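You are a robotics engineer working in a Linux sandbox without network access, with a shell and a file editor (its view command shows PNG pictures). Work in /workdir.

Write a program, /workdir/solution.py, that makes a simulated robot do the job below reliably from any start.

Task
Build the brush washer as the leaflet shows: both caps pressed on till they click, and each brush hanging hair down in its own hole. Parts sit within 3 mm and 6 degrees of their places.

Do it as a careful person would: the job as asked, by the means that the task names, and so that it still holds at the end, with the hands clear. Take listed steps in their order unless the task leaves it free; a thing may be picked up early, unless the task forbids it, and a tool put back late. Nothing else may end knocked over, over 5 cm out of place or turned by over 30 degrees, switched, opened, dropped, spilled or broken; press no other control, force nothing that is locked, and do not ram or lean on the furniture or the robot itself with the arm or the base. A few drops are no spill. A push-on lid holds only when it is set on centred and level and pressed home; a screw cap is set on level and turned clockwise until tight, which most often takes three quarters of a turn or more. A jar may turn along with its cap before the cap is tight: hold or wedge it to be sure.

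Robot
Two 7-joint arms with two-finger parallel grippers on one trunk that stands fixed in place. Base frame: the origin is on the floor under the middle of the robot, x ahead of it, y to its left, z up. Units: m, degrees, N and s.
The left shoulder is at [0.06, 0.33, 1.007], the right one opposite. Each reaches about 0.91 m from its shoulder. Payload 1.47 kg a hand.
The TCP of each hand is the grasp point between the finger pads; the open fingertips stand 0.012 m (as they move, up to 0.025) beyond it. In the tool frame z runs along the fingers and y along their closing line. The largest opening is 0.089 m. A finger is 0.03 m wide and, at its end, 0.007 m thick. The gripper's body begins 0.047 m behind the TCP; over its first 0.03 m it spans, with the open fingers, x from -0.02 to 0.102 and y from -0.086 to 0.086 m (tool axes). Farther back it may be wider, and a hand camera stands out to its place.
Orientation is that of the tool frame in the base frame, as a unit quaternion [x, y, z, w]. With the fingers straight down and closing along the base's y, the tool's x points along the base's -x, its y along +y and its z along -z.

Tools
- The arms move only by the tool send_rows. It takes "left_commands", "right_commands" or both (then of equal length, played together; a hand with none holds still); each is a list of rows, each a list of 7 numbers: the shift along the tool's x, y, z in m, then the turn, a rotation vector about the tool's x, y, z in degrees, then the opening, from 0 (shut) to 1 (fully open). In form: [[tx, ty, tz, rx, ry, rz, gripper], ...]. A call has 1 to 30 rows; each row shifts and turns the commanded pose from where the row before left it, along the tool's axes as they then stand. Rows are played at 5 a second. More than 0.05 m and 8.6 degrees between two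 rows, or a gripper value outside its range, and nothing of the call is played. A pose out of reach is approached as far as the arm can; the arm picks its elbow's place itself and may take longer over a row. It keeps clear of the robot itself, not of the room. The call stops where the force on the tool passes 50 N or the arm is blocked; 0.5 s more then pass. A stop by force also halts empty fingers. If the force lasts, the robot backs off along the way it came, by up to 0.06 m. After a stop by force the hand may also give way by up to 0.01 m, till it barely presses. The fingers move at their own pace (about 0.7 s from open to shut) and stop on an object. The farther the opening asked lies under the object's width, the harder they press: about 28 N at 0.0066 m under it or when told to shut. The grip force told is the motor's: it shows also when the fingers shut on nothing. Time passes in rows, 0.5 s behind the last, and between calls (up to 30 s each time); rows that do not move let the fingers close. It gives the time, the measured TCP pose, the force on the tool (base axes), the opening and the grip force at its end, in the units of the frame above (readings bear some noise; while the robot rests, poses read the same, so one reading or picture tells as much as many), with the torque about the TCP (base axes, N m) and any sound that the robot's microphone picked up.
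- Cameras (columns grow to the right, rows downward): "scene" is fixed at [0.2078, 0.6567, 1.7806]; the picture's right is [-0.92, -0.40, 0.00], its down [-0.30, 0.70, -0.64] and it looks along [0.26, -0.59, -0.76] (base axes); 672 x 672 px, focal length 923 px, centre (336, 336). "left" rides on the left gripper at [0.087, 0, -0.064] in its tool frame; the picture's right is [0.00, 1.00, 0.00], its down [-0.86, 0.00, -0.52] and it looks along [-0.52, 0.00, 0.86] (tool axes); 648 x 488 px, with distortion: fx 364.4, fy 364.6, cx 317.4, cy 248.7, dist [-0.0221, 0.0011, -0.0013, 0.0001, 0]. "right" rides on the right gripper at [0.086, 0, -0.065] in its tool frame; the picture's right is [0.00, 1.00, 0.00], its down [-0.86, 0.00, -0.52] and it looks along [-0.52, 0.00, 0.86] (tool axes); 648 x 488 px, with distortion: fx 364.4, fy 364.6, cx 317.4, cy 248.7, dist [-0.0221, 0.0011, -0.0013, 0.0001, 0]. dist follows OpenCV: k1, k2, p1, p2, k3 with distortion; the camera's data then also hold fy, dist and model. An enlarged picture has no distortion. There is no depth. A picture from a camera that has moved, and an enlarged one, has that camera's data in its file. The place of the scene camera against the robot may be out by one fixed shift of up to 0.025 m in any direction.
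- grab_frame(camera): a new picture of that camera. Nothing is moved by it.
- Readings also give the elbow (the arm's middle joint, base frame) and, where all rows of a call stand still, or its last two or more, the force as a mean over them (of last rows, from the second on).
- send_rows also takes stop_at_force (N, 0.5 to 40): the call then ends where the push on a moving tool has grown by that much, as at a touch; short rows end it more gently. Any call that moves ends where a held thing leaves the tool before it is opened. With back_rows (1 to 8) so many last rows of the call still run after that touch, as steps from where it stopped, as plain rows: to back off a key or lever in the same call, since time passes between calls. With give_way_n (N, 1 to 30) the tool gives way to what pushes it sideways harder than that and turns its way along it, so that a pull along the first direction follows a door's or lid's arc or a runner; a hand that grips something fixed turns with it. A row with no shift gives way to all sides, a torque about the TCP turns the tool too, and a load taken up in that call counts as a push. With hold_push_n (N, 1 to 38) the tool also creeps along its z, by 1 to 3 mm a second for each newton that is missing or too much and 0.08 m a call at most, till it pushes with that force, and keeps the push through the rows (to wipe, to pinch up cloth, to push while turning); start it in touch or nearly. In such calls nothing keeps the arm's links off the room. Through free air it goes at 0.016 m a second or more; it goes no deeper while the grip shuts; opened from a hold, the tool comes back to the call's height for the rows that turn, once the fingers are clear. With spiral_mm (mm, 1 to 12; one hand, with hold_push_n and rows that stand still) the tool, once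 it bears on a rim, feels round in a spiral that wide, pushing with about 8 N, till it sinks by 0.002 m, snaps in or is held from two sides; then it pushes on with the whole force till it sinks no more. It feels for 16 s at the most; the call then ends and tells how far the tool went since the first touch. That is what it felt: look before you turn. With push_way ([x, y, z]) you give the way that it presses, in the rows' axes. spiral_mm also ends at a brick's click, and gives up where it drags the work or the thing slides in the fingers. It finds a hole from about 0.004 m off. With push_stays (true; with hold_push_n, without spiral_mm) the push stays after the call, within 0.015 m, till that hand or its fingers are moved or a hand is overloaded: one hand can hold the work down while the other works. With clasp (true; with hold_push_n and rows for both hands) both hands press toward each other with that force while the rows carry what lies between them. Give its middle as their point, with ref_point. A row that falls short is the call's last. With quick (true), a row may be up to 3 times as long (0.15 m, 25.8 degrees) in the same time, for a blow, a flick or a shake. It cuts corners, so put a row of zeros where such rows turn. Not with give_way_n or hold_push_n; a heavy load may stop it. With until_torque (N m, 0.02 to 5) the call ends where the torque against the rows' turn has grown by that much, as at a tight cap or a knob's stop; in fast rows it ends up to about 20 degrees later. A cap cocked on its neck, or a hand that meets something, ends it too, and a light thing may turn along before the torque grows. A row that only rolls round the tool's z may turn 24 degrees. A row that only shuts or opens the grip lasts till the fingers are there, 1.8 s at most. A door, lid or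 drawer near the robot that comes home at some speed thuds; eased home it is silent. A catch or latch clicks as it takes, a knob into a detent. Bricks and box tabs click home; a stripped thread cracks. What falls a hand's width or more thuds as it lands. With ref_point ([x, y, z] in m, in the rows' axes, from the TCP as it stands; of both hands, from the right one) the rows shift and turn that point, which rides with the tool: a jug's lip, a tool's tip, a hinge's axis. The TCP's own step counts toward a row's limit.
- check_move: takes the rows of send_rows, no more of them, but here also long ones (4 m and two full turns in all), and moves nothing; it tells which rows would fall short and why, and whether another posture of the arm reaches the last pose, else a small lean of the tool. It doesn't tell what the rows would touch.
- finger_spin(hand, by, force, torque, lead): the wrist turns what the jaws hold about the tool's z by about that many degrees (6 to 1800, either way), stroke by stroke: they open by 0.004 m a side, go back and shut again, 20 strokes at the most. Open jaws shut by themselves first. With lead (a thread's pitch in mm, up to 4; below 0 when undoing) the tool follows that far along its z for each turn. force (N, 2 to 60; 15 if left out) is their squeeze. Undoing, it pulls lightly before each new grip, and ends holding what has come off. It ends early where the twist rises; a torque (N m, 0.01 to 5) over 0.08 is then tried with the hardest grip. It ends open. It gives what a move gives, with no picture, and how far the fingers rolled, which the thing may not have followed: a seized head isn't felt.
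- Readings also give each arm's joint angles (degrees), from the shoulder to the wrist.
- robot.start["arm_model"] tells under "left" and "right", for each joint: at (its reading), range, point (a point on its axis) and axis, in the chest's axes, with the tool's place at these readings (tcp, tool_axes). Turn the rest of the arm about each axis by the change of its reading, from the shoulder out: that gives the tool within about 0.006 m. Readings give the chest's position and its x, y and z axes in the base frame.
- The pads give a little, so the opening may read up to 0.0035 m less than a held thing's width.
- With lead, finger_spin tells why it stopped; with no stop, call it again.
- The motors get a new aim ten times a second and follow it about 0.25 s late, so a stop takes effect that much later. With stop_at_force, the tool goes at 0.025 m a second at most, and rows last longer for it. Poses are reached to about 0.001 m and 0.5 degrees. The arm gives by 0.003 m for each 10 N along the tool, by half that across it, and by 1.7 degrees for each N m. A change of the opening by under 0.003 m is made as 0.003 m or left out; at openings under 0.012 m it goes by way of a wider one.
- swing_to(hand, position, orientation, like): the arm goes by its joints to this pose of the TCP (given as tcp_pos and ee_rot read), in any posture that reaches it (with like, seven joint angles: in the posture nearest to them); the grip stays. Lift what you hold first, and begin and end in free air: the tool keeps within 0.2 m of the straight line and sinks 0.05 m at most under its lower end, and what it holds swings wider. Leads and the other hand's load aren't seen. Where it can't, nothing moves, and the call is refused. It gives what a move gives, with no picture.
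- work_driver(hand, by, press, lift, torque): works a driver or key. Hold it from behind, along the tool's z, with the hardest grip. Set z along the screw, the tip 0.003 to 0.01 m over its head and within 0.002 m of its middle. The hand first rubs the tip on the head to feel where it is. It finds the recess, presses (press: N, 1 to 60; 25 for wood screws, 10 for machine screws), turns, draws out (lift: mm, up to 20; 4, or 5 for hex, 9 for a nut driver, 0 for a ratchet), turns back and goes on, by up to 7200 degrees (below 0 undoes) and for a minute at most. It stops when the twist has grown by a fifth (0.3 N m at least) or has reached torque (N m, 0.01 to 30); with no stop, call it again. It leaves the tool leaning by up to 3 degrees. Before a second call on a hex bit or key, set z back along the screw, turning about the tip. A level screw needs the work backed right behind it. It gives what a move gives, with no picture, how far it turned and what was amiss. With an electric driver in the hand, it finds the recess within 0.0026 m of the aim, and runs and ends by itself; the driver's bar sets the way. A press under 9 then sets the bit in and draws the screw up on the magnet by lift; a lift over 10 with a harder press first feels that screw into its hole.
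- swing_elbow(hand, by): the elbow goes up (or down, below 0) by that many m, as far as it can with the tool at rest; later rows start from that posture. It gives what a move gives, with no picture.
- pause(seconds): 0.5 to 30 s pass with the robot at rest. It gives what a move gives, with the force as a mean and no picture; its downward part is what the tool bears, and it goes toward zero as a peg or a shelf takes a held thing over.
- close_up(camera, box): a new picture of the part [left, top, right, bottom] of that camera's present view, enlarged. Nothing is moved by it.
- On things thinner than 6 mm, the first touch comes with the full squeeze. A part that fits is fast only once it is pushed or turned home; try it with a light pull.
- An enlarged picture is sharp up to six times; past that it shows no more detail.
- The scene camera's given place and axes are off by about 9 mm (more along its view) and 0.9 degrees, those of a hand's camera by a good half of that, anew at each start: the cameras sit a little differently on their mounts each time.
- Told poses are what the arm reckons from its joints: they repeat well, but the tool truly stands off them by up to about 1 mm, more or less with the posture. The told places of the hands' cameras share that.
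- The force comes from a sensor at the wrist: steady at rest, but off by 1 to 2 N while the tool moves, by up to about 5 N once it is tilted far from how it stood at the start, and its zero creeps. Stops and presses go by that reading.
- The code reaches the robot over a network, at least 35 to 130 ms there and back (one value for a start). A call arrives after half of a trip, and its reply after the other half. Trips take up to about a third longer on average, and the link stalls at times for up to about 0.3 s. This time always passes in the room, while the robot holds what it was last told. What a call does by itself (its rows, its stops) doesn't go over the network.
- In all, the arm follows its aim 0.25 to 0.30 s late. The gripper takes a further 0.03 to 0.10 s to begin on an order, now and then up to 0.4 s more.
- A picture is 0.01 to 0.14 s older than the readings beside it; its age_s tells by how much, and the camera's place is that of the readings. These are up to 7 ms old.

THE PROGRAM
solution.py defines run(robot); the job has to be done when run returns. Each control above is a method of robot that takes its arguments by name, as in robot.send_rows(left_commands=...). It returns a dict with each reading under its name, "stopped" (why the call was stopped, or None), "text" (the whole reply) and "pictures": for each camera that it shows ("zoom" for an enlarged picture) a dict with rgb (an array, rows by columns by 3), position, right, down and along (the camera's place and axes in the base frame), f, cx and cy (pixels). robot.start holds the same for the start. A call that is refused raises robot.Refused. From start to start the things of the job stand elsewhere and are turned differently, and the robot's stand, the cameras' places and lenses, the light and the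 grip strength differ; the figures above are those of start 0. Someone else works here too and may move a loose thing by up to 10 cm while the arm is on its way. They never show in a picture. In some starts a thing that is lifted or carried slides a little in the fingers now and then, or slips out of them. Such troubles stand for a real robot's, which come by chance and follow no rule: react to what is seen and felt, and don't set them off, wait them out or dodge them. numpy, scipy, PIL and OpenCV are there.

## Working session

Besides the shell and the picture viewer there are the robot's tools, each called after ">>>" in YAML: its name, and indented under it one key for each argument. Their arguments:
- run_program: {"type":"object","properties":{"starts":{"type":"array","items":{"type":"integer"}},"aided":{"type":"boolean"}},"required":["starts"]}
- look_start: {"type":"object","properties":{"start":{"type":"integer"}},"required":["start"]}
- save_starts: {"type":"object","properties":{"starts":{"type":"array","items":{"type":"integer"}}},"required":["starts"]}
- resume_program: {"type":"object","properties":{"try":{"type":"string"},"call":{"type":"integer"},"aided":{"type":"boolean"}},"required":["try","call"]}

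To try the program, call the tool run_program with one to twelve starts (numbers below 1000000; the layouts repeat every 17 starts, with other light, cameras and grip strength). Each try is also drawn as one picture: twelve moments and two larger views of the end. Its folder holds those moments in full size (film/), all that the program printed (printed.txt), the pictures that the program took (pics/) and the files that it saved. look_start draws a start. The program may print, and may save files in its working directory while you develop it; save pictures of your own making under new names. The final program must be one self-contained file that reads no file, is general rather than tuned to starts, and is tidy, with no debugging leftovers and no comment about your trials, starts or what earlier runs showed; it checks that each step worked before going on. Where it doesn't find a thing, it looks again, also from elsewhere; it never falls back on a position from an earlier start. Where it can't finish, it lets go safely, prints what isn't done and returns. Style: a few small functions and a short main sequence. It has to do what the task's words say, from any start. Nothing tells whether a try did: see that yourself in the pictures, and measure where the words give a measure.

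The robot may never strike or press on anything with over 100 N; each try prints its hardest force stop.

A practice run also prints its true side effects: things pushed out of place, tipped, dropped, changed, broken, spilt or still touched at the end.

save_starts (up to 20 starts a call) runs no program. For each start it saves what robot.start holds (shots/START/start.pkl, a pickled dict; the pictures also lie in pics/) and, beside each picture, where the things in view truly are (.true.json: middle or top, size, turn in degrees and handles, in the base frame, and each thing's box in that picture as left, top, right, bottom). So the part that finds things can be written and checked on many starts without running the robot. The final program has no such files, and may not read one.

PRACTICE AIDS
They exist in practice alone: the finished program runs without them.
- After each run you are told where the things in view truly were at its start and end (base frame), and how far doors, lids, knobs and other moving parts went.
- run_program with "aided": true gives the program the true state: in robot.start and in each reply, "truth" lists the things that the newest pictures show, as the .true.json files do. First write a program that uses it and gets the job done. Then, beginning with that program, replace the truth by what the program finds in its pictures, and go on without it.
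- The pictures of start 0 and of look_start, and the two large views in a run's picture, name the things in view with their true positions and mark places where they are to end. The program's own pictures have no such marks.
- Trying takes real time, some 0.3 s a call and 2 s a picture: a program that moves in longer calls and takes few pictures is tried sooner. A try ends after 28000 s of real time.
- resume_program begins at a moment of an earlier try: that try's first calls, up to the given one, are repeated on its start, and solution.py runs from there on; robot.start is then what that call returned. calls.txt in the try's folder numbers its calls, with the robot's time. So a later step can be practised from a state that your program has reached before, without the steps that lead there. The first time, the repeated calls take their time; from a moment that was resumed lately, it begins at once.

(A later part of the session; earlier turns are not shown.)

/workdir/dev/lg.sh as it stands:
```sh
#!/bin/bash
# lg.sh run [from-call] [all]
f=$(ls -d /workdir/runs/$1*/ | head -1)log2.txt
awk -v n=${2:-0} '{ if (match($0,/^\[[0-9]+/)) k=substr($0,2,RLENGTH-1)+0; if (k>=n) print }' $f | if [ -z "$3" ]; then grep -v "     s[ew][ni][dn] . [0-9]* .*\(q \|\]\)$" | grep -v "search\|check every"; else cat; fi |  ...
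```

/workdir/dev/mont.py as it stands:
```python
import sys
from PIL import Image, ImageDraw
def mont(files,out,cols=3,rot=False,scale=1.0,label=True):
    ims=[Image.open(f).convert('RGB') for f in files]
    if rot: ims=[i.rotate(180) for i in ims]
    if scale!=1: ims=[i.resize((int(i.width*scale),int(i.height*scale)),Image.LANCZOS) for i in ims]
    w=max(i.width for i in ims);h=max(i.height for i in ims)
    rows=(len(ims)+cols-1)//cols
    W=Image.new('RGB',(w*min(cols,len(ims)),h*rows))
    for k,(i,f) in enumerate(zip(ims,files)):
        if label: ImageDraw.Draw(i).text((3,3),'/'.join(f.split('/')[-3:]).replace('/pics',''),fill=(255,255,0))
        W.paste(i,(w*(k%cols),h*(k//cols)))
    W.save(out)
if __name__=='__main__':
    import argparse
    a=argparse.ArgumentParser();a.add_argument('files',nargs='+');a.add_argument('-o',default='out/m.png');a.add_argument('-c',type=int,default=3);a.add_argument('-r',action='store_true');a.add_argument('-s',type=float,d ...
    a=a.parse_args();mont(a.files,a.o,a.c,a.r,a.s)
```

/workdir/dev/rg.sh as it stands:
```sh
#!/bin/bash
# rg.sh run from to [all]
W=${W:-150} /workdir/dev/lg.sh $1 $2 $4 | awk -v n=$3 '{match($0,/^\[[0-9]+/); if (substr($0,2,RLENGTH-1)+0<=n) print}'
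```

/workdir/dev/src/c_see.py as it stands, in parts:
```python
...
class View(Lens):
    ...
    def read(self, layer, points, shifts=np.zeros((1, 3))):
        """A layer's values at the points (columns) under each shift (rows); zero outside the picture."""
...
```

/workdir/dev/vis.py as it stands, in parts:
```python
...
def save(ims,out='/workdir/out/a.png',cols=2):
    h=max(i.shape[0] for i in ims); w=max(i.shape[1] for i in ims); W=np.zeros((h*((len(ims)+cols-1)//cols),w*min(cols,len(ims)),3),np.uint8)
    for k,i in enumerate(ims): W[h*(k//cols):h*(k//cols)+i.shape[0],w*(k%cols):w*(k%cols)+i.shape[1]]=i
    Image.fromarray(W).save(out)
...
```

>>> run_program:
  starts: [169,170,171,172,173,174,175,176,177,178,179,180]

```text
start 169: the program ran to its end; ended at 831 s after 584 calls; force stops 0; side effects: none; picture: runs/045_start169/film.png
truly, at the start (base frame, m): washer base middle [0.531, 0.008, 0.774], turned -84.0 degrees; rinsing pot middle [0.523, 0.376, 0.792], turned -91.0 degrees; pot sieve middle [0.521, 0.286, 0.801], turned -91.0 degrees; washer post middle [0.614, 0.379, 0.845], turned -91.0 degrees; washer post middle [0.612, 0.319, 0.845], turned -91.0 degrees; brush rail middle [0.624, -0.294, 0.769], turned -89.0 degrees; orange brush middle [0.534, -0.297, 0.778], turned 1.0 degrees; teal brush middle [0.578, -0.296, 0.778], turned 1.0 degrees; pink brush middle [0.49, -0.298, 0.778], turned 1.0 degrees; post cap middle [0.61, 0.229, 0.772], turned -91.0 degrees; post cap middle [0.555, 0.23, 0.772], turned -91.0 degrees; hanging part tray middle [0.558, -0.295, 0.768], turned -89.0 degrees; washer leaflet middle [0.765, 0.045, 0.893], turned -90.0 degrees; washer part tray middle [0.557, 0.31, 0.77], turned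 -91.0 degrees
truly, at the end (base frame, m): washer base middle [0.531, 0.008, 0.774], turned -84.0 degrees; rinsing pot middle [0.501, 0.004, 0.8], turned -118.0 degrees; pot sieve middle [0.501, 0.004, 0.813], turned -84.0 degrees; washer post middle [0.556, 0.106, 0.853], turned -115.0 degrees; washer post middle [0.577, -0.083, 0.853], turned -115.0 degrees; brush rail middle [0.567, 0.011, 0.918], turned -84.0 degrees; orange brush middle [0.562, 0.058, 0.9], turned 22.0 degrees; teal brush middle [0.566, 0.012, 0.9], turned 11.0 degrees; pink brush middle [0.571, -0.036, 0.9], turned 12.0 degrees; post cap middle [0.557, 0.106, 0.931], turned -93.0 degrees; post cap middle [0.577, -0.083, 0.931], turned -107.0 degrees; blank sheet middle [0.53, -0.51, 0.76], its own corners [[0.449, -0.433, 0.761], [0.461, -0.598, 0.761], [0.61, -0.587, 0.761], [0.599, -0.423, 0.761]], 100% lying open; washer part tray middle [0.557, 0.31, 0.77], turned -91.0 degrees; hanging part tray middle [0.558, -0.295, 0.768], turned -89.0 degrees
truly, parts that move: brush drawer slides from 0 (shut) to 300 (open) mm: 0 at the start, 0 to 0 on the way, 0 at the end; mixing flap turns from 0 (shut) to 180 (open) degrees: 180 at the start, 180 to 180 on the way, 180 at the end

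start 170: the program ran to its end; ended at 972 s after 648 calls; force stops 0; side effects: none; picture: runs/045_start170/film.png
truly, at the start (base frame, m): washer base middle [0.623, -0.052, 0.774], turned -91.0 degrees; rinsing pot middle [0.569, 0.291, 0.792], turned -95.0 degrees; pot sieve middle [0.561, 0.202, 0.801], turned -95.0 degrees; washer post middle [0.659, 0.288, 0.845], turned -95.0 degrees; washer post middle [0.654, 0.229, 0.845], turned -95.0 degrees; brush rail middle [0.667, -0.322, 0.769], turned -93.0 degrees; orange brush middle [0.577, -0.319, 0.778], turned -3.0 degrees; teal brush middle [0.621, -0.321, 0.778], turned -3.0 degrees; pink brush middle [0.533, -0.316, 0.778], turned -3.0 degrees; post cap middle [0.645, 0.139, 0.772], turned -95.0 degrees; post cap middle [0.591, 0.144, 0.772], turned -95.0 degrees; hanging part tray middle [0.601, -0.318, 0.768], turned -93.0 degrees; washer part tray middle [0.598, 0.224, 0.77], turned -95.0 degrees; blank sheet middle [0.58, -0.56, 0.76], its own corners [[0.499, -0.483, 0.761], [0.511, -0.648, 0.761], [0.66, -0.637, 0.761], [0.649, -0.473, 0.761]], 100% lying open; washer leaflet middle [0.818, -0.012, 0.893], turned -89.0 degrees; paper towel middle [0.82, -0.495, 0.76], its own corners [[0.767, -0.414, 0.761], [0.74, -0.551, 0.76], [0.873, -0.577, 0.76], [0.899, -0.439, 0.761]], 100% lying open
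truly, at the end (base frame, m): washer base middle [0.623, -0.052, 0.774], turned -91.0 degrees; rinsing pot middle [0.593, -0.051, 0.8], turned -122.0 degrees; pot sieve middle [0.592, -0.051, 0.813], turned -91.0 degrees; washer post middle [0.661, 0.043, 0.853], turned -112.0 degrees; washer post middle [0.657, -0.147, 0.853], turned -128.0 degrees; brush rail middle [0.659, -0.052, 0.918], turned -91.0 degrees; orange brush middle [0.662, -0.003, 0.9], turned 14.0 degrees; teal brush middle [0.66, -0.052, 0.9], turned 12.0 degrees; pink brush middle [0.659, -0.101, 0.9], turned 8.0 degrees; post cap middle [0.661, 0.042, 0.931], turned -90.0 degrees; post cap middle [0.656, -0.148, 0.931], turned -126.0 degrees; blank sheet middle [0.58, -0.56, 0.76], its own corners [[0.499, -0.483, 0.761], [0.511, -0.648, 0.761], [0.66, -0.637, 0.761], [0.649, -0.473, 0.761]], 100% lying open; hanging part tray middle [0.601, -0.318, 0.768], turned -93.0 degrees; washer part tray middle [0.598, 0.223, 0.77], turned -95.0 degrees
truly, parts that move: brush drawer slides from 0 (shut) to 300 (open) mm: 0 at the start, 0 to 0 on the way, 0 at the end; mixing flap turns from 0 (shut) to 180 (open) degrees: 180 at the start, 180 to 180 on the way, 180 at the end
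Trying again: the fingers missed the teal brush.

start 171: the program ran to its end; ended at 901 s after 624 calls; force stops 0; side effects: none; picture: runs/045_start171/film.png
truly, at the start (base frame, m): washer base middle [0.524, -0.148, 0.774], turned -86.0 degrees; rinsing pot middle [0.508, 0.191, 0.792], turned -92.0 degrees; pot sieve middle [0.504, 0.101, 0.801], turned -92.0 degrees; washer post middle [0.598, 0.193, 0.845], turned -92.0 degrees; washer post middle [0.596, 0.133, 0.845], turned -92.0 degrees; brush rail middle [0.61, -0.423, 0.769], turned -86.0 degrees; orange brush middle [0.52, -0.431, 0.778], turned 4.0 degrees; teal brush middle [0.564, -0.428, 0.778], turned 4.0 degrees; pink brush middle [0.476, -0.434, 0.778], turned 4.0 degrees; post cap middle [0.592, 0.043, 0.772], turned -92.0 degrees; post cap middle [0.537, 0.045, 0.772], turned -92.0 degrees; washer part tray middle [0.54, 0.125, 0.77], turned -92.0 degrees; hanging part tray middle [0.544, -0.428, 0.768], turned -86.0 degrees
truly, at the end (base frame, m): washer base middle [0.524, -0.148, 0.774], turned -86.0 degrees; rinsing pot middle [0.494, -0.149, 0.8], turned -142.0 degrees; pot sieve middle [0.492, -0.15, 0.813], turned -87.0 degrees; washer post middle [0.553, -0.051, 0.854], turned -99.0 degrees; washer post middle [0.567, -0.24, 0.854], turned -105.0 degrees; brush rail middle [0.56, -0.145, 0.918], turned -86.0 degrees; orange brush middle [0.558, -0.096, 0.9], turned 10.0 degrees; teal brush middle [0.561, -0.145, 0.9], turned 10.0 degrees; pink brush middle [0.565, -0.193, 0.9], turned 1.0 degrees; post cap middle [0.553, -0.051, 0.931], turned -84.0 degrees; post cap middle [0.567, -0.24, 0.931], turned -99.0 degrees; hanging part tray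 middle [0.544, -0.428, 0.768], turned -86.0 degrees; blank sheet middle [0.53, -0.66, 0.76], its own corners [[0.449, -0.583, 0.761], [0.461, -0.748, 0.761], [0.61, -0.737, 0.761], [0.599, -0.573, 0.761]], 100% lying open
truly, parts that move: brush drawer slides from 0 (shut) to 300 (open) mm: 0 at the start, 0 to 0 on the way, 0 at the end; mixing flap turns from 0 (shut) to 180 (open) degrees: 180 at the start, 180 to 180 on the way, 180 at the end
Trying again: the pot is not where it should be.

start 172: the program ran to its end; ended at 885 s after 620 calls; force stops 0; side effects: none; picture: runs/045_start172/film.png
truly, at the start (base frame, m): washer base middle [0.676, -0.081, 0.774], turned -86.0 degrees; rinsing pot middle [0.61, 0.26, 0.792], turned -92.0 degrees; pot sieve middle [0.607, 0.171, 0.801], turned -92.0 degrees; washer post middle [0.701, 0.263, 0.845], turned -92.0 degrees; washer post middle [0.699, 0.203, 0.845], turned -92.0 degrees; brush rail middle [0.726, -0.36, 0.769], turned -90.0 degrees; orange brush middle [0.635, -0.362, 0.778], turned 0.0 degrees; teal brush middle [0.679, -0.362, 0.778], turned 0.0 degrees; pink brush middle [0.591, -0.362, 0.778], turned 0.0 degrees; post cap middle [0.696, 0.113, 0.772], turned -92.0 degrees; post cap middle [0.641, 0.115, 0.772], turned -92.0 degrees; hanging part tray middle [0.66, -0.36, 0.768], turned -90.0 degrees; washer part tray middle [0.643, 0.195, 0.77], turned -92.0 degrees; blank sheet middle [0.63, -0.61, 0.76], its own corners [[0.549, -0.533, 0.761], [0.561, -0.698, 0.761], [0.71, -0.687, 0.761], [0.699, -0.523, 0.761]], 100% lying open
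truly, at the end (base frame, m): washer base middle [0.676, -0.081, 0.774], turned -86.0 degrees; rinsing pot middle [0.646, -0.083, 0.8], turned -111.0 degrees; pot sieve middle [0.647, -0.083, 0.813], turned -86.0 degrees; washer post middle [0.705, 0.016, 0.853], turned -104.0 degrees; washer post middle [0.718, -0.173, 0.853], turned -117.0 degrees; brush rail middle [0.712, -0.078, 0.918], turned -86.0 degrees; orange brush middle [0.707, -0.03, 0.9], turned 9.0 degrees; teal brush middle [0.711, -0.077, 0.9], turned 11.0 degrees; pink brush middle [0.715, -0.126, 0.9], turned 0.0 degrees; post cap middle [0.705, 0.017, 0.931], turned -80.0 degrees; post cap middle [0.719, -0.173, 0.931], turned -96.0 degrees; hanging part tray middle [0.659, -0.36, 0.768], turned -90.0 degrees; blank sheet middle [0.63, -0.61, 0.76], its own corners [[0.549, -0.533, 0.761], [0.561, -0.698, 0.761], [0.71, -0.687, 0.761], [0.699, -0.523, 0.761]], 100% lying open
truly, parts that move: brush drawer slides from 0 (shut) to 300 (open) mm: 0 at the start, 0 to 0 on the way, 0 at the end; mixing flap turns from 0 (shut) to 180 (open) degrees: 180 at the start, 180 to 180 on the way, 180 at the end

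start 173: the program ran to its end; ended at 866 s after 593 calls; force stops 0; side effects: none; picture: runs/045_start173/film.png
truly, at the start (base frame, m): washer base middle [0.674, -0.089, 0.774], turned -94.0 degrees; rinsing pot middle [0.619, 0.268, 0.792], turned -90.0 degrees; pot sieve middle [0.619, 0.178, 0.801], turned -90.0 degrees; washer post middle [0.709, 0.273, 0.845], turned -90.0 degrees; washer post middle [0.709, 0.213, 0.845], turned -90.0 degrees; brush rail middle [0.708, -0.376, 0.769], turned -89.0 degrees; orange brush middle [0.617, -0.38, 0.778], turned 1.0 degrees; teal brush middle [0.661, -0.379, 0.778], turned 1.0 degrees; pink brush middle [0.573, -0.381, 0.778], turned 1.0 degrees; post cap middle [0.708, 0.123, 0.772], turned -90.0 degrees; post cap middle [0.653, 0.123, 0.772], turned -90.0 degrees
truly, at the end (base frame, m): washer base middle [0.674, -0.089, 0.774], turned -94.0 degrees; rinsing pot middle [0.645, -0.086, 0.8], turned -113.0 degrees; pot sieve middle [0.645, -0.086, 0.813], turned -94.0 degrees; washer post middle [0.716, 0.004, 0.853], turned -94.0 degrees; washer post middle [0.703, -0.186, 0.853], turned -124.0 degrees; brush rail middle [0.71, -0.091, 0.918], turned -94.0 degrees; orange brush middle [0.712, -0.043, 0.9], turned 11.0 degrees; teal brush middle [0.71, -0.091, 0.9], turned 1.0 degrees; pink brush middle [0.705, -0.139, 0.9], turned 0.0 degrees; post cap middle [0.716, 0.004, 0.931], turned -91.0 degrees; post cap middle [0.703, -0.186, 0.931], turned -114.0 degrees; hanging part tray middle [0.642, -0.378, 0.768], turned -89.0 degrees; blank sheet middle [0.63, -0.61, 0.76], its own corners [[0.549, -0.533, 0.761], [0.561, -0.698, 0.761], [0.711, -0.687, 0.761], [0.699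, -0.522, 0.761]], 100% lying open
truly, parts that move: brush drawer slides from 0 (shut) to 300 (open) mm: 0 at the start, 0 to 0 on the way, 0 at the end; mixing flap turns from 0 (shut) to 180 (open) degrees: 180 at the start, 180 to 180 on the way, 180 at the end

start 174: the program ran to its end; ended at 887 s after 602 calls; force stops 0; side effects: none; picture: runs/045_start174/film.png
truly, at the start (base frame, m): washer base middle [0.695, -0.083, 0.774], turned -92.0 degrees; rinsing pot middle [0.666, 0.258, 0.792], turned -93.0 degrees; pot sieve middle [0.661, 0.168, 0.801], turned -93.0 degrees; washer post middle [0.757, 0.258, 0.845], turned -93.0 degrees; washer post middle [0.753, 0.198, 0.845], turned -93.0 degrees; brush rail middle [0.769, -0.399, 0.769], turned -90.0 degrees; orange brush middle [0.678, -0.401, 0.778], turned 0.0 degrees; teal brush middle [0.722, -0.401, 0.778], turned 0.0 degrees; pink brush middle [0.634, -0.401, 0.778], turned 0.0 degrees; post cap middle [0.748, 0.108, 0.772], turned -93.0 degrees; post cap middle [0.693, 0.111, 0.772], turned -93.0 degrees
truly, at the end (base frame, m): washer base middle [0.695, -0.083, 0.774], turned -92.0 degrees; rinsing pot middle [0.665, -0.082, 0.8], turned -102.0 degrees; pot sieve middle [0.664, -0.081, 0.813], turned -93.0 degrees; washer post middle [0.734, 0.01, 0.854], turned -95.0 degrees; washer post middle [0.728, -0.179, 0.853], turned -110.0 degrees; brush rail middle [0.731, -0.084, 0.918], turned 88.0 degrees; orange brush middle [0.733, -0.037, 0.9], turned 3.0 degrees; teal brush middle [0.731, -0.085, 0.9], turned 5.0 degrees; pink brush middle [0.73, -0.133, 0.9], turned 4.0 degrees; post cap middle [0.734, 0.01, 0.931], turned -93.0 degrees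; post cap middle [0.727, -0.179, 0.931], turned -109.0 degrees; hanging part tray middle [0.702, -0.399, 0.768], turned -90.0 degrees
truly, parts that move: brush drawer slides from 0 (shut) to 300 (open) mm: 0 at the start, 0 to 0 on the way, 0 at the end; mixing flap turns from 0 (shut) to 180 (open) degrees: 180 at the start, 180 to 180 on the way, 180 at the end

start 175: the program ran to its end; ended at 829 s after 583 calls; force stops 0; side effects: none; picture: runs/045_start175/film.png
truly, at the start (base frame, m): washer base middle [0.64, -0.137, 0.774], turned -83.0 degrees; rinsing pot middle [0.592, 0.205, 0.792], turned -87.0 degrees; pot sieve middle [0.596, 0.115, 0.801], turned -87.0 degrees; washer post middle [0.682, 0.214, 0.845], turned -87.0 degrees; washer post middle [0.685, 0.154, 0.845], turned -87.0 degrees; brush rail middle [0.711, -0.422, 0.769], turned -91.0 degrees; orange brush middle [0.621, -0.423, 0.778], turned -1.0 degrees; teal brush middle [0.665, -0.423, 0.778], turned -1.0 degrees; pink brush middle [0.577, -0.422, 0.778], turned -1.0 degrees; post cap middle [0.688, 0.064, 0.772], turned -87.0 degrees; post cap middle [0.634, 0.062, 0.772], turned -87.0 degrees; hanging part tray middle [0.646, -0.421, 0.768], turned -91.0 degrees
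truly, at the end (base frame, m): washer base middle [0.64, -0.137, 0.774], turned -83.0 degrees; rinsing pot middle [0.611, -0.141, 0.8], turned -107.0 degrees; pot sieve middle [0.611, -0.14, 0.813], turned -82.0 degrees; washer post middle [0.664, -0.038, 0.853], turned -93.0 degrees; washer post middle [0.688, -0.226, 0.853], turned -109.0 degrees; brush rail middle [0.676, -0.132, 0.918], turned -83.0 degrees; orange brush middle [0.67, -0.084, 0.9], turned -3.0 degrees; teal brush middle [0.675, -0.133, 0.9], turned 3.0 degrees; pink brush middle [0.68, -0.178, 0.9], turned 4.0 degrees; post cap middle [0.664, -0.038, 0.931], turned -90.0 degrees; post cap middle [0.688, -0.226, 0.931], turned -113.0 degrees; hanging part tray middle [0.645, -0.421, 0.768], turned -91.0 degrees
truly, parts that move: brush drawer slides from 0 (shut) to 300 (open) mm: 0 at the start, 0 to 0 on the way, 0 at the end; mixing flap turns from 0 (shut) to 180 (open) degrees: 180 at the start, 180 to 180 on the way, 180 at the end

start 176: the program ran to its end; ended at 939 s after 659 calls; force stops 0; side effects: none; picture: runs/045_start176/film.png
truly, at the start (base frame, m): washer base middle [0.7, -0.035, 0.774], turned -94.0 degrees; rinsing pot middle [0.658, 0.323, 0.792], turned -89.0 degrees; pot sieve middle [0.66, 0.233, 0.801], turned -89.0 degrees; washer post middle [0.748, 0.33, 0.845], turned -89.0 degrees; washer post middle [0.749, 0.27, 0.845], turned -89.0 degrees; brush rail middle [0.764, -0.344, 0.769], turned -87.0 degrees; orange brush middle [0.674, -0.351, 0.778], turned 3.0 degrees; teal brush middle [0.718, -0.348, 0.778], turned 3.0 degrees; pink brush middle [0.63, -0.353, 0.778], turned 3.0 degrees; post cap middle [0.751,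 0.18, 0.772], turned -89.0 degrees; post cap middle [0.696, 0.179, 0.772], turned -89.0 degrees; hanging part tray middle [0.698, -0.347, 0.768], turned -87.0 degrees
truly, at the end (base frame, m): washer base middle [0.7, -0.035, 0.774], turned -94.0 degrees; rinsing pot middle [0.67, -0.033, 0.8], turned -95.0 degrees; pot sieve middle [0.669, -0.033, 0.813], turned -94.0 degrees; washer post middle [0.742, 0.058, 0.853], turned -108.0 degrees; washer post middle [0.73, -0.132, 0.853], turned -108.0 degrees; brush rail middle [0.736, -0.036, 0.918], turned -93.0 degrees; orange brush middle [0.738, 0.011, 0.9], turned 12.0 degrees; teal brush middle [0.735, -0.037, 0.9], turned 2.0 degrees; pink brush middle [0.733, -0.084, 0.9], turned -6.0 degrees; post cap middle [0.742, 0.058, 0.931], turned -90.0 degrees; post cap middle [0.73, -0.132, 0.931], turned -110.0 degrees; blank sheet middle [0.68, -0.56, 0.76], its own corners [[0.599, -0.483, 0.761], [0.611, -0.648, 0.761], [0.76, -0.637, 0.761], [0.749, -0.473, 0.761]], 100% lying open; hanging part tray middle [0.699, -0.347, 0.768], turned -87.0 degrees
truly, parts that move: brush drawer slides from 0 (shut) to 300 (open) mm: 0 at the start, 0 to 0 on the way, 0 at the end; mixing flap turns from 0 (shut) to 180 (open) degrees: 180 at the start, 180 to 180 on the way, 180 at the end

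start 177: the program ran to its end; ended at 835 s after 599 calls; force stops 0; side effects: none; picture: runs/045_start177/film.png
truly, at the start (base frame, m): washer base middle [0.583, 0.056, 0.774], turned -88.0 degrees; rinsing pot middle [0.566, 0.385, 0.792], turned -87.0 degrees; pot sieve middle [0.57, 0.295, 0.801], turned -87.0 degrees; washer post middle [0.656, 0.394, 0.845], turned -87.0 degrees; washer post middle [0.659, 0.334, 0.845], turned -87.0 degrees; brush rail middle [0.662, -0.22, 0.769], turned -91.0 degrees; orange brush middle [0.572, -0.22, 0.778], turned -1.0 degrees; teal brush middle [0.616, -0.221, 0.778], turned -1.0 degrees; pink brush middle [0.528, -0.219, 0.778], turned -1.0 degrees; post cap middle [0.663, 0.244, 0.772], turned -87.0 degrees; post cap middle [0.608, 0.241, 0.772], turned -87.0 degrees; washer part tray middle [0.604, 0.321, 0.77], turned -87.0 degrees; hanging part tray middle [0.596, -0.219, 0.768], turned -91.0 degrees
truly, at the end (base frame, m): washer base middle [0.583, 0.056, 0.774], turned -88.0 degrees; rinsing pot middle [0.554, 0.055, 0.8], turned -116.0 degrees; pot sieve middle [0.555, 0.056, 0.813], turned -88.0 degrees; washer post middle [0.616, 0.152, 0.853], turned -101.0 degrees; washer post middle [0.623, -0.038, 0.853], turned -115.0 degrees; brush rail middle [0.62, 0.058, 0.918], turned -88.0 degrees; orange brush middle [0.619, 0.106, 0.9], turned 21.0 degrees; teal brush middle [0.621, 0.058, 0.9], turned 6.0 degrees; pink brush middle [0.623, 0.009, 0.9], turned -4.0 degrees; post cap middle [0.616, 0.152, 0.931], turned -92.0 degrees; post cap middle [0.623, -0.038, 0.931], turned -100.0 degrees; blank sheet middle [0.58, -0.46, 0.76], its own corners [[0.499, -0.383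, 0.761], [0.511, -0.548, 0.761], [0.66, -0.537, 0.761], [0.649, -0.373, 0.761]], 100% lying open; washer part tray middle [0.604, 0.321, 0.77], turned -87.0 degrees; hanging part tray middle [0.598, -0.218, 0.768], turned -91.0 degrees
truly, parts that move: brush drawer slides from 0 (shut) to 300 (open) mm: 0 at the start, 0 to 0 on the way, 0 at the end; mixing flap turns from 0 (shut) to 180 (open) degrees: 180 at the start, 180 to 180 on the way, 180 at the end

start 178: the program ran to its end; ended at 919 s after 595 calls; force stops 0; side effects: none; picture: runs/045_start178/film.png
truly, at the start (base frame, m): washer base middle [0.665, -0.148, 0.774], turned -92.0 degrees; rinsing pot middle [0.593, 0.198, 0.792], turned -86.0 degrees; pot sieve middle [0.599, 0.108, 0.801], turned -86.0 degrees; washer post middle [0.683, 0.209, 0.845], turned -86.0 degrees; washer post middle [0.687, 0.149, 0.845], turned -86.0 degrees; brush rail middle [0.715, -0.423, 0.769], turned -91.0 degrees; orange brush middle [0.624, -0.423, 0.778], turned -2.0 degrees; teal brush middle [0.668, -0.424, 0.778], turned -2.0 degrees; pink brush middle [0.58, -0.422, 0.778], turned -2.0 degrees; post cap middle [0.693, 0.059, 0.772], turned -86.0 degrees; post cap middle [0.638, 0.055, 0.772], turned -86.0 degrees; hanging part tray middle [0.649, -0.422, 0.768], turned -91.0 degrees
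truly, at the end (base frame, m): washer base middle [0.665, -0.148, 0.774], turned -92.0 degrees; rinsing pot middle [0.635, -0.147, 0.8], turned -107.0 degrees; pot sieve middle [0.634, -0.146, 0.813], turned -92.0 degrees; washer post middle [0.697, -0.245, 0.853], turned -89.0 degrees; washer post middle [0.705, -0.055, 0.853], turned -102.0 degrees; brush rail middle [0.701, -0.15, 0.918], turned -92.0 degrees; orange brush middle [0.704, -0.101, 0.9], turned 5.0 degrees; teal brush middle [0.701, -0.151, 0.9], turned 4.0 degrees; pink brush middle [0.699, -0.198, 0.9], turned 4.0 degrees; post cap middle [0.704, -0.055, 0.931], turned -81.0 degrees; post cap middle [0.697, -0.245, 0.931], turned -101.0 degrees; hanging part tray middle [0.649, -0.422, 0.768], turned -91.0 degrees
truly, parts that move: brush drawer slides from 0 (shut) to 300 (open) mm: 0 at the start, 0 to 0 on the way, 0 at the end; mixing flap turns from 0 (shut) to 180 (open) degrees: 180 at the start, 180 to 180 on the way, 180 at the end
Trying again: the sieve is not where it should be.

start 179: the program ran to its end; ended at 847 s after 592 calls; force stops 0; side effects: none; picture: runs/045_start179/film.png
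truly, at the start (base frame, m): washer base middle [0.697, 0.004, 0.774], turned -89.0 degrees; rinsing pot middle [0.667, 0.359, 0.792], turned -92.0 degrees; pot sieve middle [0.663, 0.269, 0.801], turned -92.0 degrees; washer post middle [0.757, 0.361, 0.845], turned -92.0 degrees; washer post middle [0.755, 0.301, 0.845], turned -92.0 degrees; brush rail middle [0.761, -0.259, 0.769], turned -85.0 degrees; orange brush middle [0.671, -0.269, 0.778], turned 5.0 degrees; teal brush middle [0.715, -0.265, 0.778], turned 5.0 degrees; pink brush middle [0.627, -0.273, 0.778], turned 5.0 degrees; post cap middle [0.751, 0.211, 0.772], turned -92.0 degrees; post cap middle [0.696, 0.213, 0.772], turned -92.0 degrees; blank sheet middle [0.68, -0.51, 0.76], its own corners [[0.599, -0.433, 0.761], [0.611, -0.598, 0.761], [0.76, -0.587, 0.761], [0.749, -0.423, 0.761]], 100% lying open
truly, at the end (base frame, m): washer base middle [0.697, 0.004, 0.774], turned -89.0 degrees; rinsing pot middle [0.668, 0.004, 0.8], turned -108.0 degrees; pot sieve middle [0.667, 0.004, 0.813], turned -89.0 degrees; washer post middle [0.732, 0.1, 0.854], turned -107.0 degrees; washer post middle [0.735, -0.09, 0.853], turned -123.0 degrees; brush rail middle [0.733, 0.005, 0.918], turned -89.0 degrees; orange brush middle [0.733, 0.054, 0.9], turned 18.0 degrees; teal brush middle [0.734, 0.004, 0.9], turned 5.0 degrees; pink brush middle [0.735, -0.044, 0.9], turned 7.0 degrees; post cap middle [0.732, 0.1, 0.931], turned -96.0 degrees; post cap middle [0.735, -0.09, 0.931], turned -105.0 degrees; blank sheet middle [0.68, -0.51, 0.76], its own corners [[0.599, -0.433, 0.761], [0.611, -0.598, 0.761], [0.76, -0.587, 0.761], [0.749, -0.423, 0.761]], 100% lying open
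truly, parts that move: brush drawer slides from 0 (shut) to 300 (open) mm: 0 at the start, 0 to 0 on the way, 0 at the end; mixing flap turns from 0 (shut) to 180 (open) degrees: 180 at the start, 180 to 180 on the way, 180 at the end

start 180: the program ran to its end; ended at 888 s after 599 calls; force stops 0; side effects: none; picture: runs/045_start180/film.png
truly, at the start (base frame, m): washer base middle [0.566, -0.031, 0.774], turned -95.0 degrees; rinsing pot middle [0.575, 0.295, 0.792], turned -90.0 degrees; pot sieve middle [0.575, 0.205, 0.801], turned -90.0 degrees; washer post middle [0.665, 0.3, 0.845], turned -90.0 degrees; washer post middle [0.665, 0.24, 0.845], turned -90.0 degrees; brush rail middle [0.676, -0.31, 0.769], turned -90.0 degrees; orange brush middle [0.585, -0.312, 0.778], turned 0.0 degrees; teal brush middle [0.629, -0.312, 0.778], turned 0.0 degrees; pink brush middle [0.541, -0.312, 0.778], turned 0.0 degrees; post cap middle [0.665, 0.15, 0.772], turned -90.0 degrees; post cap middle [0.61, 0.15, 0.772], turned -90.0 degrees; hanging part tray middle [0.61, -0.31, 0.768], turned -90.0 degrees; washer leaflet middle [0.815, -0.005, 0.893], turned -90.0 degrees
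truly, at the end (base frame, m): washer base middle [0.566, -0.031, 0.774], turned -95.0 degrees; rinsing pot middle [0.535, -0.028, 0.8], turned -118.0 degrees; pot sieve middle [0.534, -0.029, 0.813], turned -93.0 degrees; washer post middle [0.61, 0.06, 0.853], turned -107.0 degrees; washer post middle [0.594, -0.129, 0.853], turned -124.0 degrees; brush rail middle [0.602, -0.035, 0.918], turned -95.0 degrees; orange brush middle [0.607, 0.013, 0.9], turned 12.0 degrees; teal brush middle [0.603, -0.035, 0.9], turned 12.0 degrees; pink brush middle [0.599, -0.082, 0.9], turned 12.0 degrees; post cap middle [0.61, 0.06, 0.931], turned -92.0 degrees; post cap middle [0.594, -0.129, 0.931], turned -95.0 degrees; blank sheet middle [0.58, -0.56, 0.76], its own corners [[0.499, -0.483, 0.761], [0.511, -0.648, 0.761], [0.66, -0.637, 0.761], [0.649, -0.473, 0.761]], 100% lying open; hanging part tray middle [0.61, -0.31, 0.768], turned -90.0 degrees; washer part tray middle [0.61, 0.23, 0.77], turned -90.0 degrees
truly, parts that move: brush drawer slides from 0 (shut) to 300 (open) mm: 0 at the start, 0 to 0 on the way, 0 at the end; mixing flap turns from 0 (shut) to 180 (open) degrees: 180 at the start, 180 to 180 on the way, 180 at the end
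Trying again: the pot is not where it should be.
```

```bash
cd /workdir; ls runs/045_start169 | grep -v '^v'; cat runs/045_start169/printed.txt | cut -c1-200 | head; for d in runs/045_start*; do echo "$(basename $d) snaps $(grep -c -i 'heard.*snap' $d/log2.txt) thud $(grep -c -i 'thud' $d/log2.txt) leans $(grep -c LEAN $d/log2.txt) $(grep LEAN $d/log2.txt | tail -1 | cut -d' ' -f3-) maxF $(python3 -c "
import re,sys
print(max(abs(float(x)) for m in re.findall(r'F \[([^\]]*)\]',open('$d/log2.txt').read()) for x in m.split(',')))")"; done
```

```text
calls.txt
film
film.png
fits.pkl
log2.txt
pics
printed.txt
solution.py
state144.pkl
state178.pkl
state212.pkl
state245.pkl
state279.pkl
state320.pkl
state371.pkl
state421.pkl
state456.pkl
state490.pkl
state525.pkl
045_start169 snaps 2 thud 0 leans 2 LEAN left [ 0.6 -0.6] | [0.3 0.6] | maxF 16.6
045_start170 snaps 2 thud 0 leans 4 LEAN left [-1.  -0.8] | [-0.9  0.3] | maxF 26.8
045_start171 snaps 2 thud 0 leans 3 LEAN left [-0.4 -0.2] | [-0.4 -0.2] | maxF 25.1
045_start172 snaps 2 thud 0 leans 2 LEAN left [-0.1 -0.3] | [0.1 1.1] | maxF 27.4
045_start173 snaps 2 thud 0 leans 2 LEAN right [-0.4 -0.1] | [-0.6  0.8] | maxF 19.5
045_start174 snaps 2 thud 0 leans 4 LEAN right [-0.4 -0.2] | [-0.2 -0.4] | maxF 29.0
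045_start175 snaps 2 thud 0 leans 2 LEAN left [-0.3 -0.2] | [ 0.8 -0.2] | maxF 30.6
045_start176 snaps 2 thud 0 leans 5 LEAN right [-0.4 -0.4] | [-0.5  0.2] | maxF 28.4
045_start177 snaps 2 thud 0 leans 3 LEAN right [ 0.1 -0. ] | [-0.4  0.8] | maxF 28.2
045_start178 snaps 2 thud 0 leans 2 LEAN right [-0.9 -0.5] | [-1.   0.1] | maxF 25.0
045_start179 snaps 2 thud 0 leans 2 LEAN left [-0.7 -0.7] | [-0.8 -0.1] | maxF 25.1
045_start180 snaps 2 thud 0 leans 3 LEAN right [ 0.2 -0.2] | [0.6 0.6] | maxF 26.0
```

```bash
cd /workdir && python3 - <<'EOF'
from PIL import Image
import glob
print([ (f, Image.open(f).size) for f in sorted(glob.glob('runs/045_start169/film/*'))][-3:], Image.open('runs/045_start169/film.png').size)
EOF
```

```text
[('runs/045_start169/film/09_679s.png', (640, 400)), ('runs/045_start169/film/10_753s.png', (640, 400)), ('runs/045_start169/film/11_831s.png', (640, 400))] (1280, 1000)
```

```bash
cd /workdir && cat > dev/chk.py <<'EOF'
"""chk.py RUN < lines: start bx by yaw | pot sieve post post rail orange teal pink cap cap (x y in mm, from the reply's end truth)"""
import sys,re,glob,numpy as np
seats=dict(pot=[(0,-30)],sieve=[(0,-30)],post=[(95,36),(-95,36)],rail=[(0,36)],orange=[(-48,36)],teal=[(0,36)],pink=[(48,36)],cap=[(95,36),(-95,36)])
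names='pot sieve post post rail orange teal pink cap cap'.split()
for line in sys.stdin:
    v=[float(x) for x in line.replace('|',' ').split()]
    if not v: continue
    s,b,yaw,P=int(v[0]),np.array(v[1:3]),v[3],np.array(v[4:]).reshape(-1,2)
    logs=glob.glob(f'/workdir/runs/{sys.argv[1]}_start{s}/log2.txt')
    if logs:
        ys=[float(x) for x in re.findall(r'CAL yaw (\S+) \[',open(logs[0]).read())]; m=(np.mean(ys)-yaw+90)%180-90
        yaw+=np.clip(m,-.5,.5)
    a=np.radians(yaw); R=np.array([[np.cos(a),-np.sin(a)],[np.sin(a),np.cos(a)]])
    d=[min(np.linalg.norm(p-b-R@q) for q in seats[n]) for n,p in zip(names,P)]
    print(s,f'worst {max(d):.1f} {names[int(np.argmax(d))]:6}',np.round(d,1).tolist())
EOF
python3 dev/chk.py 045 <<'EOF'
169 531 8 -84 | 501 4 501 4 556 106 577 -83 567 11 562 58 566 12 571 -36 557 106 577 -83
170 623 -52 -91 | 593 -51 592 -51 661 43 657 -147 659 -52 662 -3 660 -52 659 -101 661 42 656 -148
171 524 -148 -86 | 494 -149 492 -150 553 -51 567 -240 560 -145 558 -96 561 -145 565 -193 553 -51 567 -240
172 676 -81 -86 | 646 -83 647 -83 705 16 718 -173 712 -78 707 -30 711 -77 715 -126 705 17 719 -173
173 674 -89 -94 | 645 -86 645 -86 716 4 703 -186 710 -91 712 -43 710 -91 705 -139 716 4 703 -186
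174 695 -83 -92 | 665 -82 664 -81 734 10 728 -179 731 -84 733 -37 731 -85 730 -133 734 10 727 -179
175 640 -137 -83 | 611 -141 611 -140 664 -38 688 -226 676 -132 670 -84 675 -133 680 -178 664 -38 688 -226
176 700 -35 -94 | 670 -33 669 -33 742 58 730 -132 736 -36 738 11 735 -37 733 -84 742 58 730 -132
177 583 56 -88 | 554 55 555 56 616 152 623 -38 620 58 619 106 621 58 623 9 616 152 623 -38
178 665 -148 -92 | 635 -147 634 -146 697 -245 705 -55 701 -150 704 -101 701 -151 699 -198 704 -55 697 -245
179 697 4 -89 | 668 4 667 4 732 100 735 -90 733 5 733 54 734 4 735 -44 732 100 735 -90
180 566 -31 -95 | 535 -28 534 -29 610 60 594 -129 602 -35 607 13 603 -35 599 -82 610 60 594 -129
EOF
python3 - <<'EOF'
from PIL import Image
import glob
fs=sorted(glob.glob('/workdir/runs/045_start*/film.png'))
W=Image.new('RGB',(1280,900))
for i,f in enumerate(fs):
    im=Image.open(f).crop((640,600,1280,1000)).resize((427,267)) if False else Image.open(f).crop((0,600,640,1000)).resize((320,200))
    W.paste(im,((i%4)*320,(i//4)*200))
W.crop((0,0,1280,600)).save('/workdir/out/a.png')
EOF
```

```text
169 worst 1.7 orange [0.7, 0.7, 0.5, 0.6, 1.0, 1.7, 0.8, 1.1, 0.8, 0.6]
170 worst 2.6 orange [0.3, 1.1, 0.9, 0.8, 0.8, 2.6, 1.3, 1.1, 0.2, 0.8]
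171 worst 2.2 orange [1.2, 2.1, 0.4, 0.2, 0.4, 2.2, 1.2, 1.6, 0.4, 0.2]
172 worst 1.7 teal   [0.2, 0.9, 0.4, 0.8, 0.4, 1.5, 1.7, 0.5, 0.7, 0.3]
173 worst 1.5 orange [1.2, 1.2, 1.1, 0.4, 0.6, 1.5, 0.6, 1.5, 1.1, 0.4]
174 worst 1.4 sieve  [0.0, 1.4, 0.7, 0.3, 0.2, 0.8, 0.8, 1.0, 0.7, 0.7]
175 worst 2.7 pink   [0.8, 1.1, 0.5, 0.6, 0.5, 0.9, 0.9, 2.7, 0.5, 0.6]
176 worst 1.4 rail   [0.1, 1.1, 0.6, 0.4, 1.4, 1.2, 1.0, 1.3, 0.6, 0.4]
177 worst 2.3 sieve  [1.0, 2.3, 0.8, 0.6, 1.2, 2.0, 2.1, 2.2, 0.8, 0.6]
178 worst 1.5 teal   [0.2, 1.3, 0.6, 0.5, 0.5, 1.2, 1.5, 0.6, 1.0, 0.6]
179 worst 1.6 orange [1.1, 0.5, 0.7, 0.6, 0.4, 1.6, 1.2, 1.3, 0.7, 0.6]
180 worst 2.2 sieve  [1.2, 2.2, 0.8, 0.4, 1.0, 1.5, 1.5, 1.1, 0.8, 0.4]
```

View /workdir/runs/045_start170/film.png

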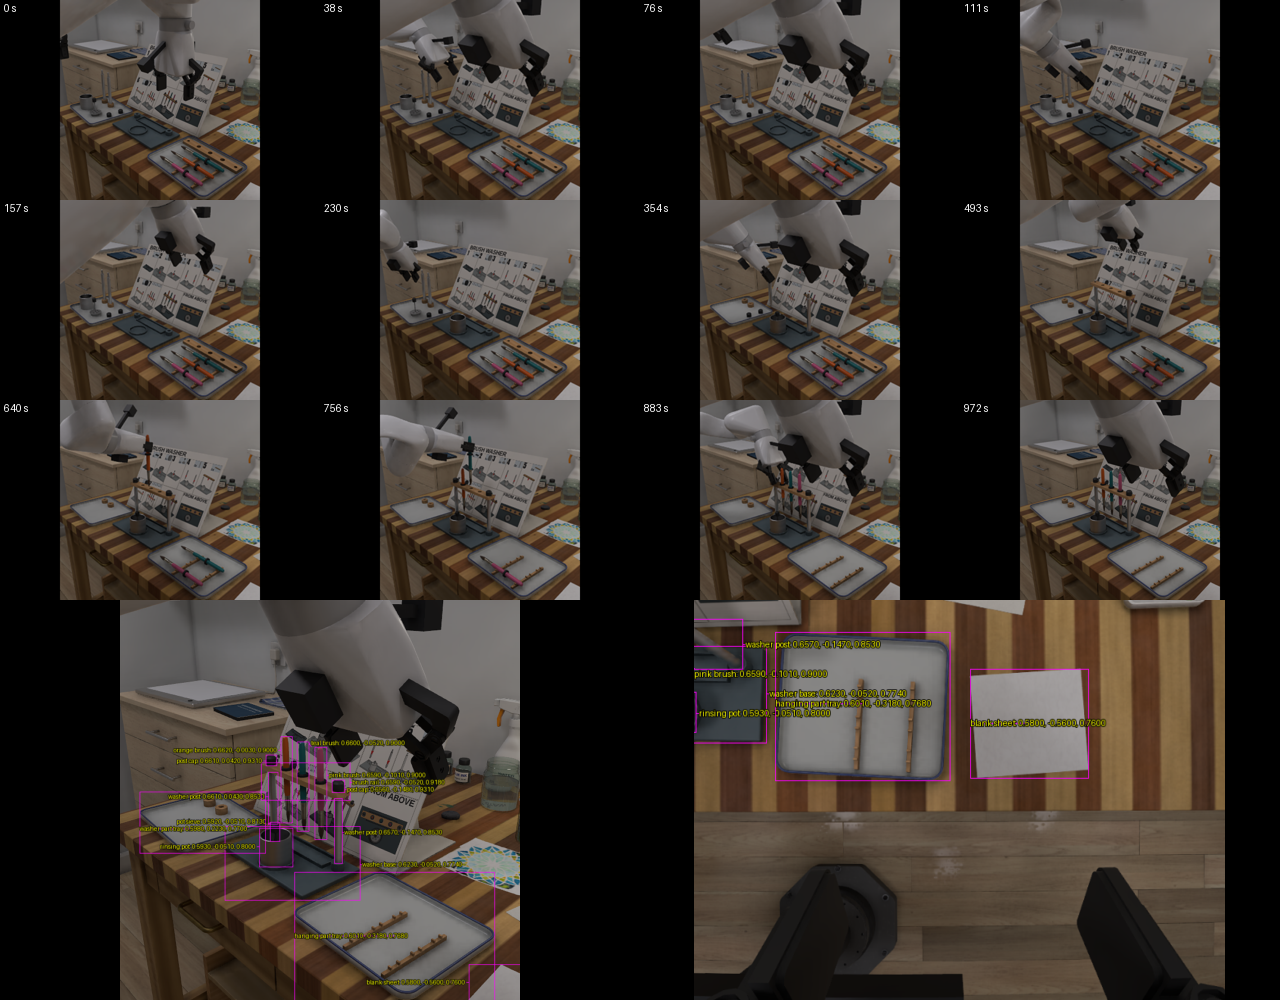

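```bash
cd /workdir
grep -h 'FINAL after' runs/03[3-9]_*/log2.txt runs/04*/log2.txt | sed 's/.*after *//' | python3 -c "
import sys,re,numpy as np
R=[[float(x) for x in re.findall(r'[a-z](\d+\.\d)',l)] for l in sys.stdin]
R=np.array([r for r in R if len(r)==10]); print(len(R)); print('mean',R.mean(0).round(1)); print('max',R.max(0)); print(np.sort(R.max(1)))"; W=200 dev/lg.sh 045_start170 | grep -B12 -A6 'fingers missed' | cut -c1-170
```

```text
25
mean [0.8 1.3 0.8 0.9 0.7 0.7 0.8 1.2 1.6 1.3]
max [1.5 2.6 1.3 1.4 1.7 1.5 2.1 2.8 3.1 2.7]
[1.2 1.3 1.3 1.4 1.4 1.4 1.5 1.5 1.5 1.5 1.6 1.7 1.8 1.8 2.1 2.2 2.2 2.2
 2.3 2.4 2.4 2.5 2.6 2.6 3.1]
[424 628s] see orange brush 0.62 at [ 581.7 -233.9 778. ] moved [-0.3 -0.2 -0. ] [-0. 0. 0.2] 
[429 634s] VANT orange brush [-40. -80. 0.]
[433 641s] see base 0.45 at [624.4 -51.6 760. ] moved [-0.2 -0. 0. ] [ 0. -0. 0.1] 
[433 641s] see rail 0.65 at [659. -52.8 913. ] moved [-1.4 -0.5 0. ] [ 0. -0. -0.] 
[435 643s] held orange brush 0.51 at [-129.6 0.5 50.4] moved [0.2 0.2 0.2] [0. 0.5 0.1] 
[443 656s] send r 27 [646.6 -6.1 954. ] F [-0.6, -0.5, -0.1] w 11.6 28 q [-112, -26, 142, 112, -136, 27, 162] stopped in row 23 (right hand): 
[448 660s] see base 0.75 at [623.9 -51.4 760. ] moved [-0.5 0.2 0. ] [ 0. -0. -0.1] 
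[448 660s] see orange brush 0.54 at [661.4 -4.6 813. ] moved [ 0.4 -0.4 0. ] [-0. -0. -2.7] 
[450 666s] ===== teal brush
[451 666s] PLAN teal brush right grip [0] head 267 roll -0.00 ext 0.492 crowd 3.2; head -1 roll -0.00 ext 0.399 crowd 0.2; 1.2s
[455 681s] see teal brush 0.69 at [ 626. -236.3 778. ] moved [-1.4 -1.3 -0. ] [ 0. -0. 0.1] 
[458 686s] see teal brush 0.63 at [ 626. -237.1 778. ] moved [ 0.1 -0.8 -0. ] [-0. 0. 0.] 
[462 691s] MISHAP the fingers missed the teal brush
[463 692s] send r 7 [ 618.5 -376.3 793.2] F [0.9, 0.0, -0.1] w 18.4 28 q [-54, 46, 52, 104, -27, 50, 100] stopped in row 2 (right hand): 
[474 708s] see teal brush 0.68 at [ 627.5 -234.9 778. ] moved [ 0.3 -0.4 0. ] [-0. 0. -0.2] 
[476 710s] see teal brush 0.46 at [ 615.4 -459.8 778. ] moved [ 0.2 1.4 -0. ] [-0. 0. 0.1] 
[478 711s] see teal brush 0.16 at [ 606.5 -489.2 778. ] moved [1.6 4.4 0. ] [-0. 0. -3.5] 
[480 713s] see teal brush 0.23 at [ 631.5 -201.7 778. ] moved [ 0.2 -0.6 -0. ] [ 0. -0. -1.7] 
[483 716s] PLAN teal brush right grip [0] head 267 roll 0.00 ext 0.492 crowd 3.2; head -1 roll -0.00 ext 0.399 crowd 0.2; 1.7s
```

```bash
cd /workdir && W=170 dev/rg.sh 045_start170 433 448 all; W=170 dev/rg.sh 045_start170 458 464 all;  W=170 dev/lg.sh 045_start175 all | awk '/===== pink/{p=1} p' | sed -n '14,60p' | grep -v -E 'swin' | cut -c1-150
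```

```text
[433 641s] see base 0.45 at [624.4 -51.6 760. ] moved [-0.2 -0. 0. ] [ 0. -0. 0.1] 
[433 641s] see rail 0.65 at [659. -52.8 913. ] moved [-1.4 -0.5 0. ] [ 0. -0. -0.] 
[435 643s] held orange brush 0.51 at [-129.6 0.5 50.4] moved [0.2 0.2 0.2] [0. 0.5 0.1] 
[436 645s] send r 4 [ 646.6 -6.6 1086.1] F [-0.4, -0.8, -0.6] w 12.0 28 q 
[437 646s] send r 1 [ 644.6 -6.4 1073.1] F [-0.3, -0.6, -0.8] w 12.0 28 q 
[438 647s] send r 1 [ 646.2 -7.6 1070.4] F [-0.4, -0.2, -0.7] w 12.0 28 q 
[439 648s] send r 1 [ 646.3 -7.6 1066.1] F [-0.5, -0.7, -0.6] w 12.0 28 q 
[440 648s] send r 1 [ 646.5 -7.5 1062.7] F [-0.6, -0.2, -0.6] w 12.0 28 q 
[441 650s] send r 2 [ 646.7 -7.5 1055.7] F [-0.4, -0.6, -0.9] w 12.0 28 q 
[442 650s] send r 1 [ 645.7 -6.8 1055.3] F [-0.5, -0.7, -0.9] w 12.0 28 q 
[443 656s] send r 27 [646.6 -6.1 954. ] F [-0.6, -0.5, -0.1] w 11.6 28 q [-112, -26, 142, 112, -136, 27, 162] stopped in row 23 (right hand): 
[444 657s] send r 1 [646.7 -6.1 954. ] F [-0.3, -0.7, -0.5] w 30.4 0 q 
[445 658s] send r 3 [ 646.8 -6.9 1029.4] F [-0.4, -0.4, -0.8] w 30.4 0 q 
[446 659s] send r 1 [ 646.6 -6.9 1028.9] F [-0.5, -0.6, -0.8] w 88.8 0 q 
[448 660s] see base 0.75 at [623.9 -51.4 760. ] moved [-0.5 0.2 0. ] [ 0. -0. -0.1] 
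[448 660s] see orange brush 0.54 at [661.4 -4.6 813. ] moved [ 0.4 -0.4 0. ] [-0. -0. -2.7] 
[458 686s] see teal brush 0.63 at [ 626. -237.1 778. ] moved [ 0.1 -0.8 -0. ] [-0. 0. 0.] 
[459 687s] send r 1 [ 618.3 -375.1 817.3] F [0.4, -0.3, -0.4] w 30.0 0 q 
[460 688s] send r 1 [ 619.4 -374.8 811.7] F [0.4, -0.5, -0.4] w 30.0 0 q 
[461 690s] send r 4 [ 618.8 -376.3 793.6] F [0.6, -0.7, 0.0] w 30.0 0 q 
[462 691s] send r 1 [ 618.5 -376.2 793.2] F [0.3, -0.6, 0.3] w 18.4 28 q 
[462 691s] MISHAP the fingers missed the teal brush
[463 692s] send r 7 [ 618.5 -376.3 793.2] F [0.9, 0.0, -0.1] w 18.4 28 q [-54, 46, 52, 104, -27, 50, 100] stopped in row 2 (right hand): 
[464 694s] send r 1 [ 618.5 -376.3 793.2] F [0.6, -0.3, -0.2] w 28.0 0 q 
```

```bash
cd /workdir && D=runs/045_start170; ls $D | grep -E '^v(45|48|49)' | tr '\n' ' '; python3 dev/mont.py $D/v458_teal_brush.jpg $D/v474_teal_brush.jpg -c 2 -s 0.8 -o out/a.png; W=170 dev/rg.sh 045_start170 484 496 all; grep -l 'fingers missed' runs/0[34]*/log2.txt | wc -l;  grep -h 'MISHAP the fingers' runs/03[3-9]*/log2.txt runs/04*/log2.txt | cut -d' ' -f3- | sort | uniq -c
```

```text
v455_teal_brush.jpg v458_teal_brush.jpg v480_teal_brush.jpg v487_teal_brush.jpg v490_teal_brush.jpg v499_base.jpg v499_rail.jpg [484 722s] send r 14 [ 620.5 -372.6 1101.2] F [0.4, -0.5, 0.0] w 30.0 0 q [-51, 30, 61, 70, -12, 91, 98]
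[485 731s] send r 6 [ 620.8 -373.4 893.7] F [0.3, -0.1, -0.2] w 30.0 0 q 
[487 732s] see teal brush 0.67 at [ 625.9 -236.3 778. ] moved [-1.5 -1.4 -0. ] [-0. 0. 0.1] 
[488 736s] send r 3 [ 618.3 -374. 823.5] F [0.3, 0.1, 0.1] w 30.0 0 q 
[490 737s] see teal brush 0.63 at [ 626. -237.1 778. ] moved [ 0. -0.7 -0. ] [ 0. -0. 0.] 
[491 739s] send r 1 [ 618.9 -374.6 816.9] F [0.5, -0.4, -0.3] w 30.0 0 q 
[492 740s] send r 1 [ 618.2 -375.8 811.2] F [0.4, -0.2, -0.1] w 30.0 0 q 
[493 741s] send r 4 [ 619. -374.9 794. ] F [0.4, -0.2, 0.0] w 30.0 0 q 
[494 742s] send r 1 [ 618.9 -374.7 793.9] F [0.6, 0.1, -0.3] w 12.0 28 q 
[495 743s] send r 2 [ 619.1 -374.7 814.3] F [0.2, -0.1, -0.3] w 12.0 28 q 
[495 743s] VANT teal brush [-60. -80. 0.]
[496 749s] send r 23 [ 584.8 -133.1 1086.7] F [-0.4, -0.5, -0.9] w 11.6 28 q [-60, -45, 78, 144, -1, -22, 46]
2
      5 MISHAP the fingers do not get down to the orange brush
      1 MISHAP the fingers missed the rail
      1 MISHAP the fingers missed the teal brush
```

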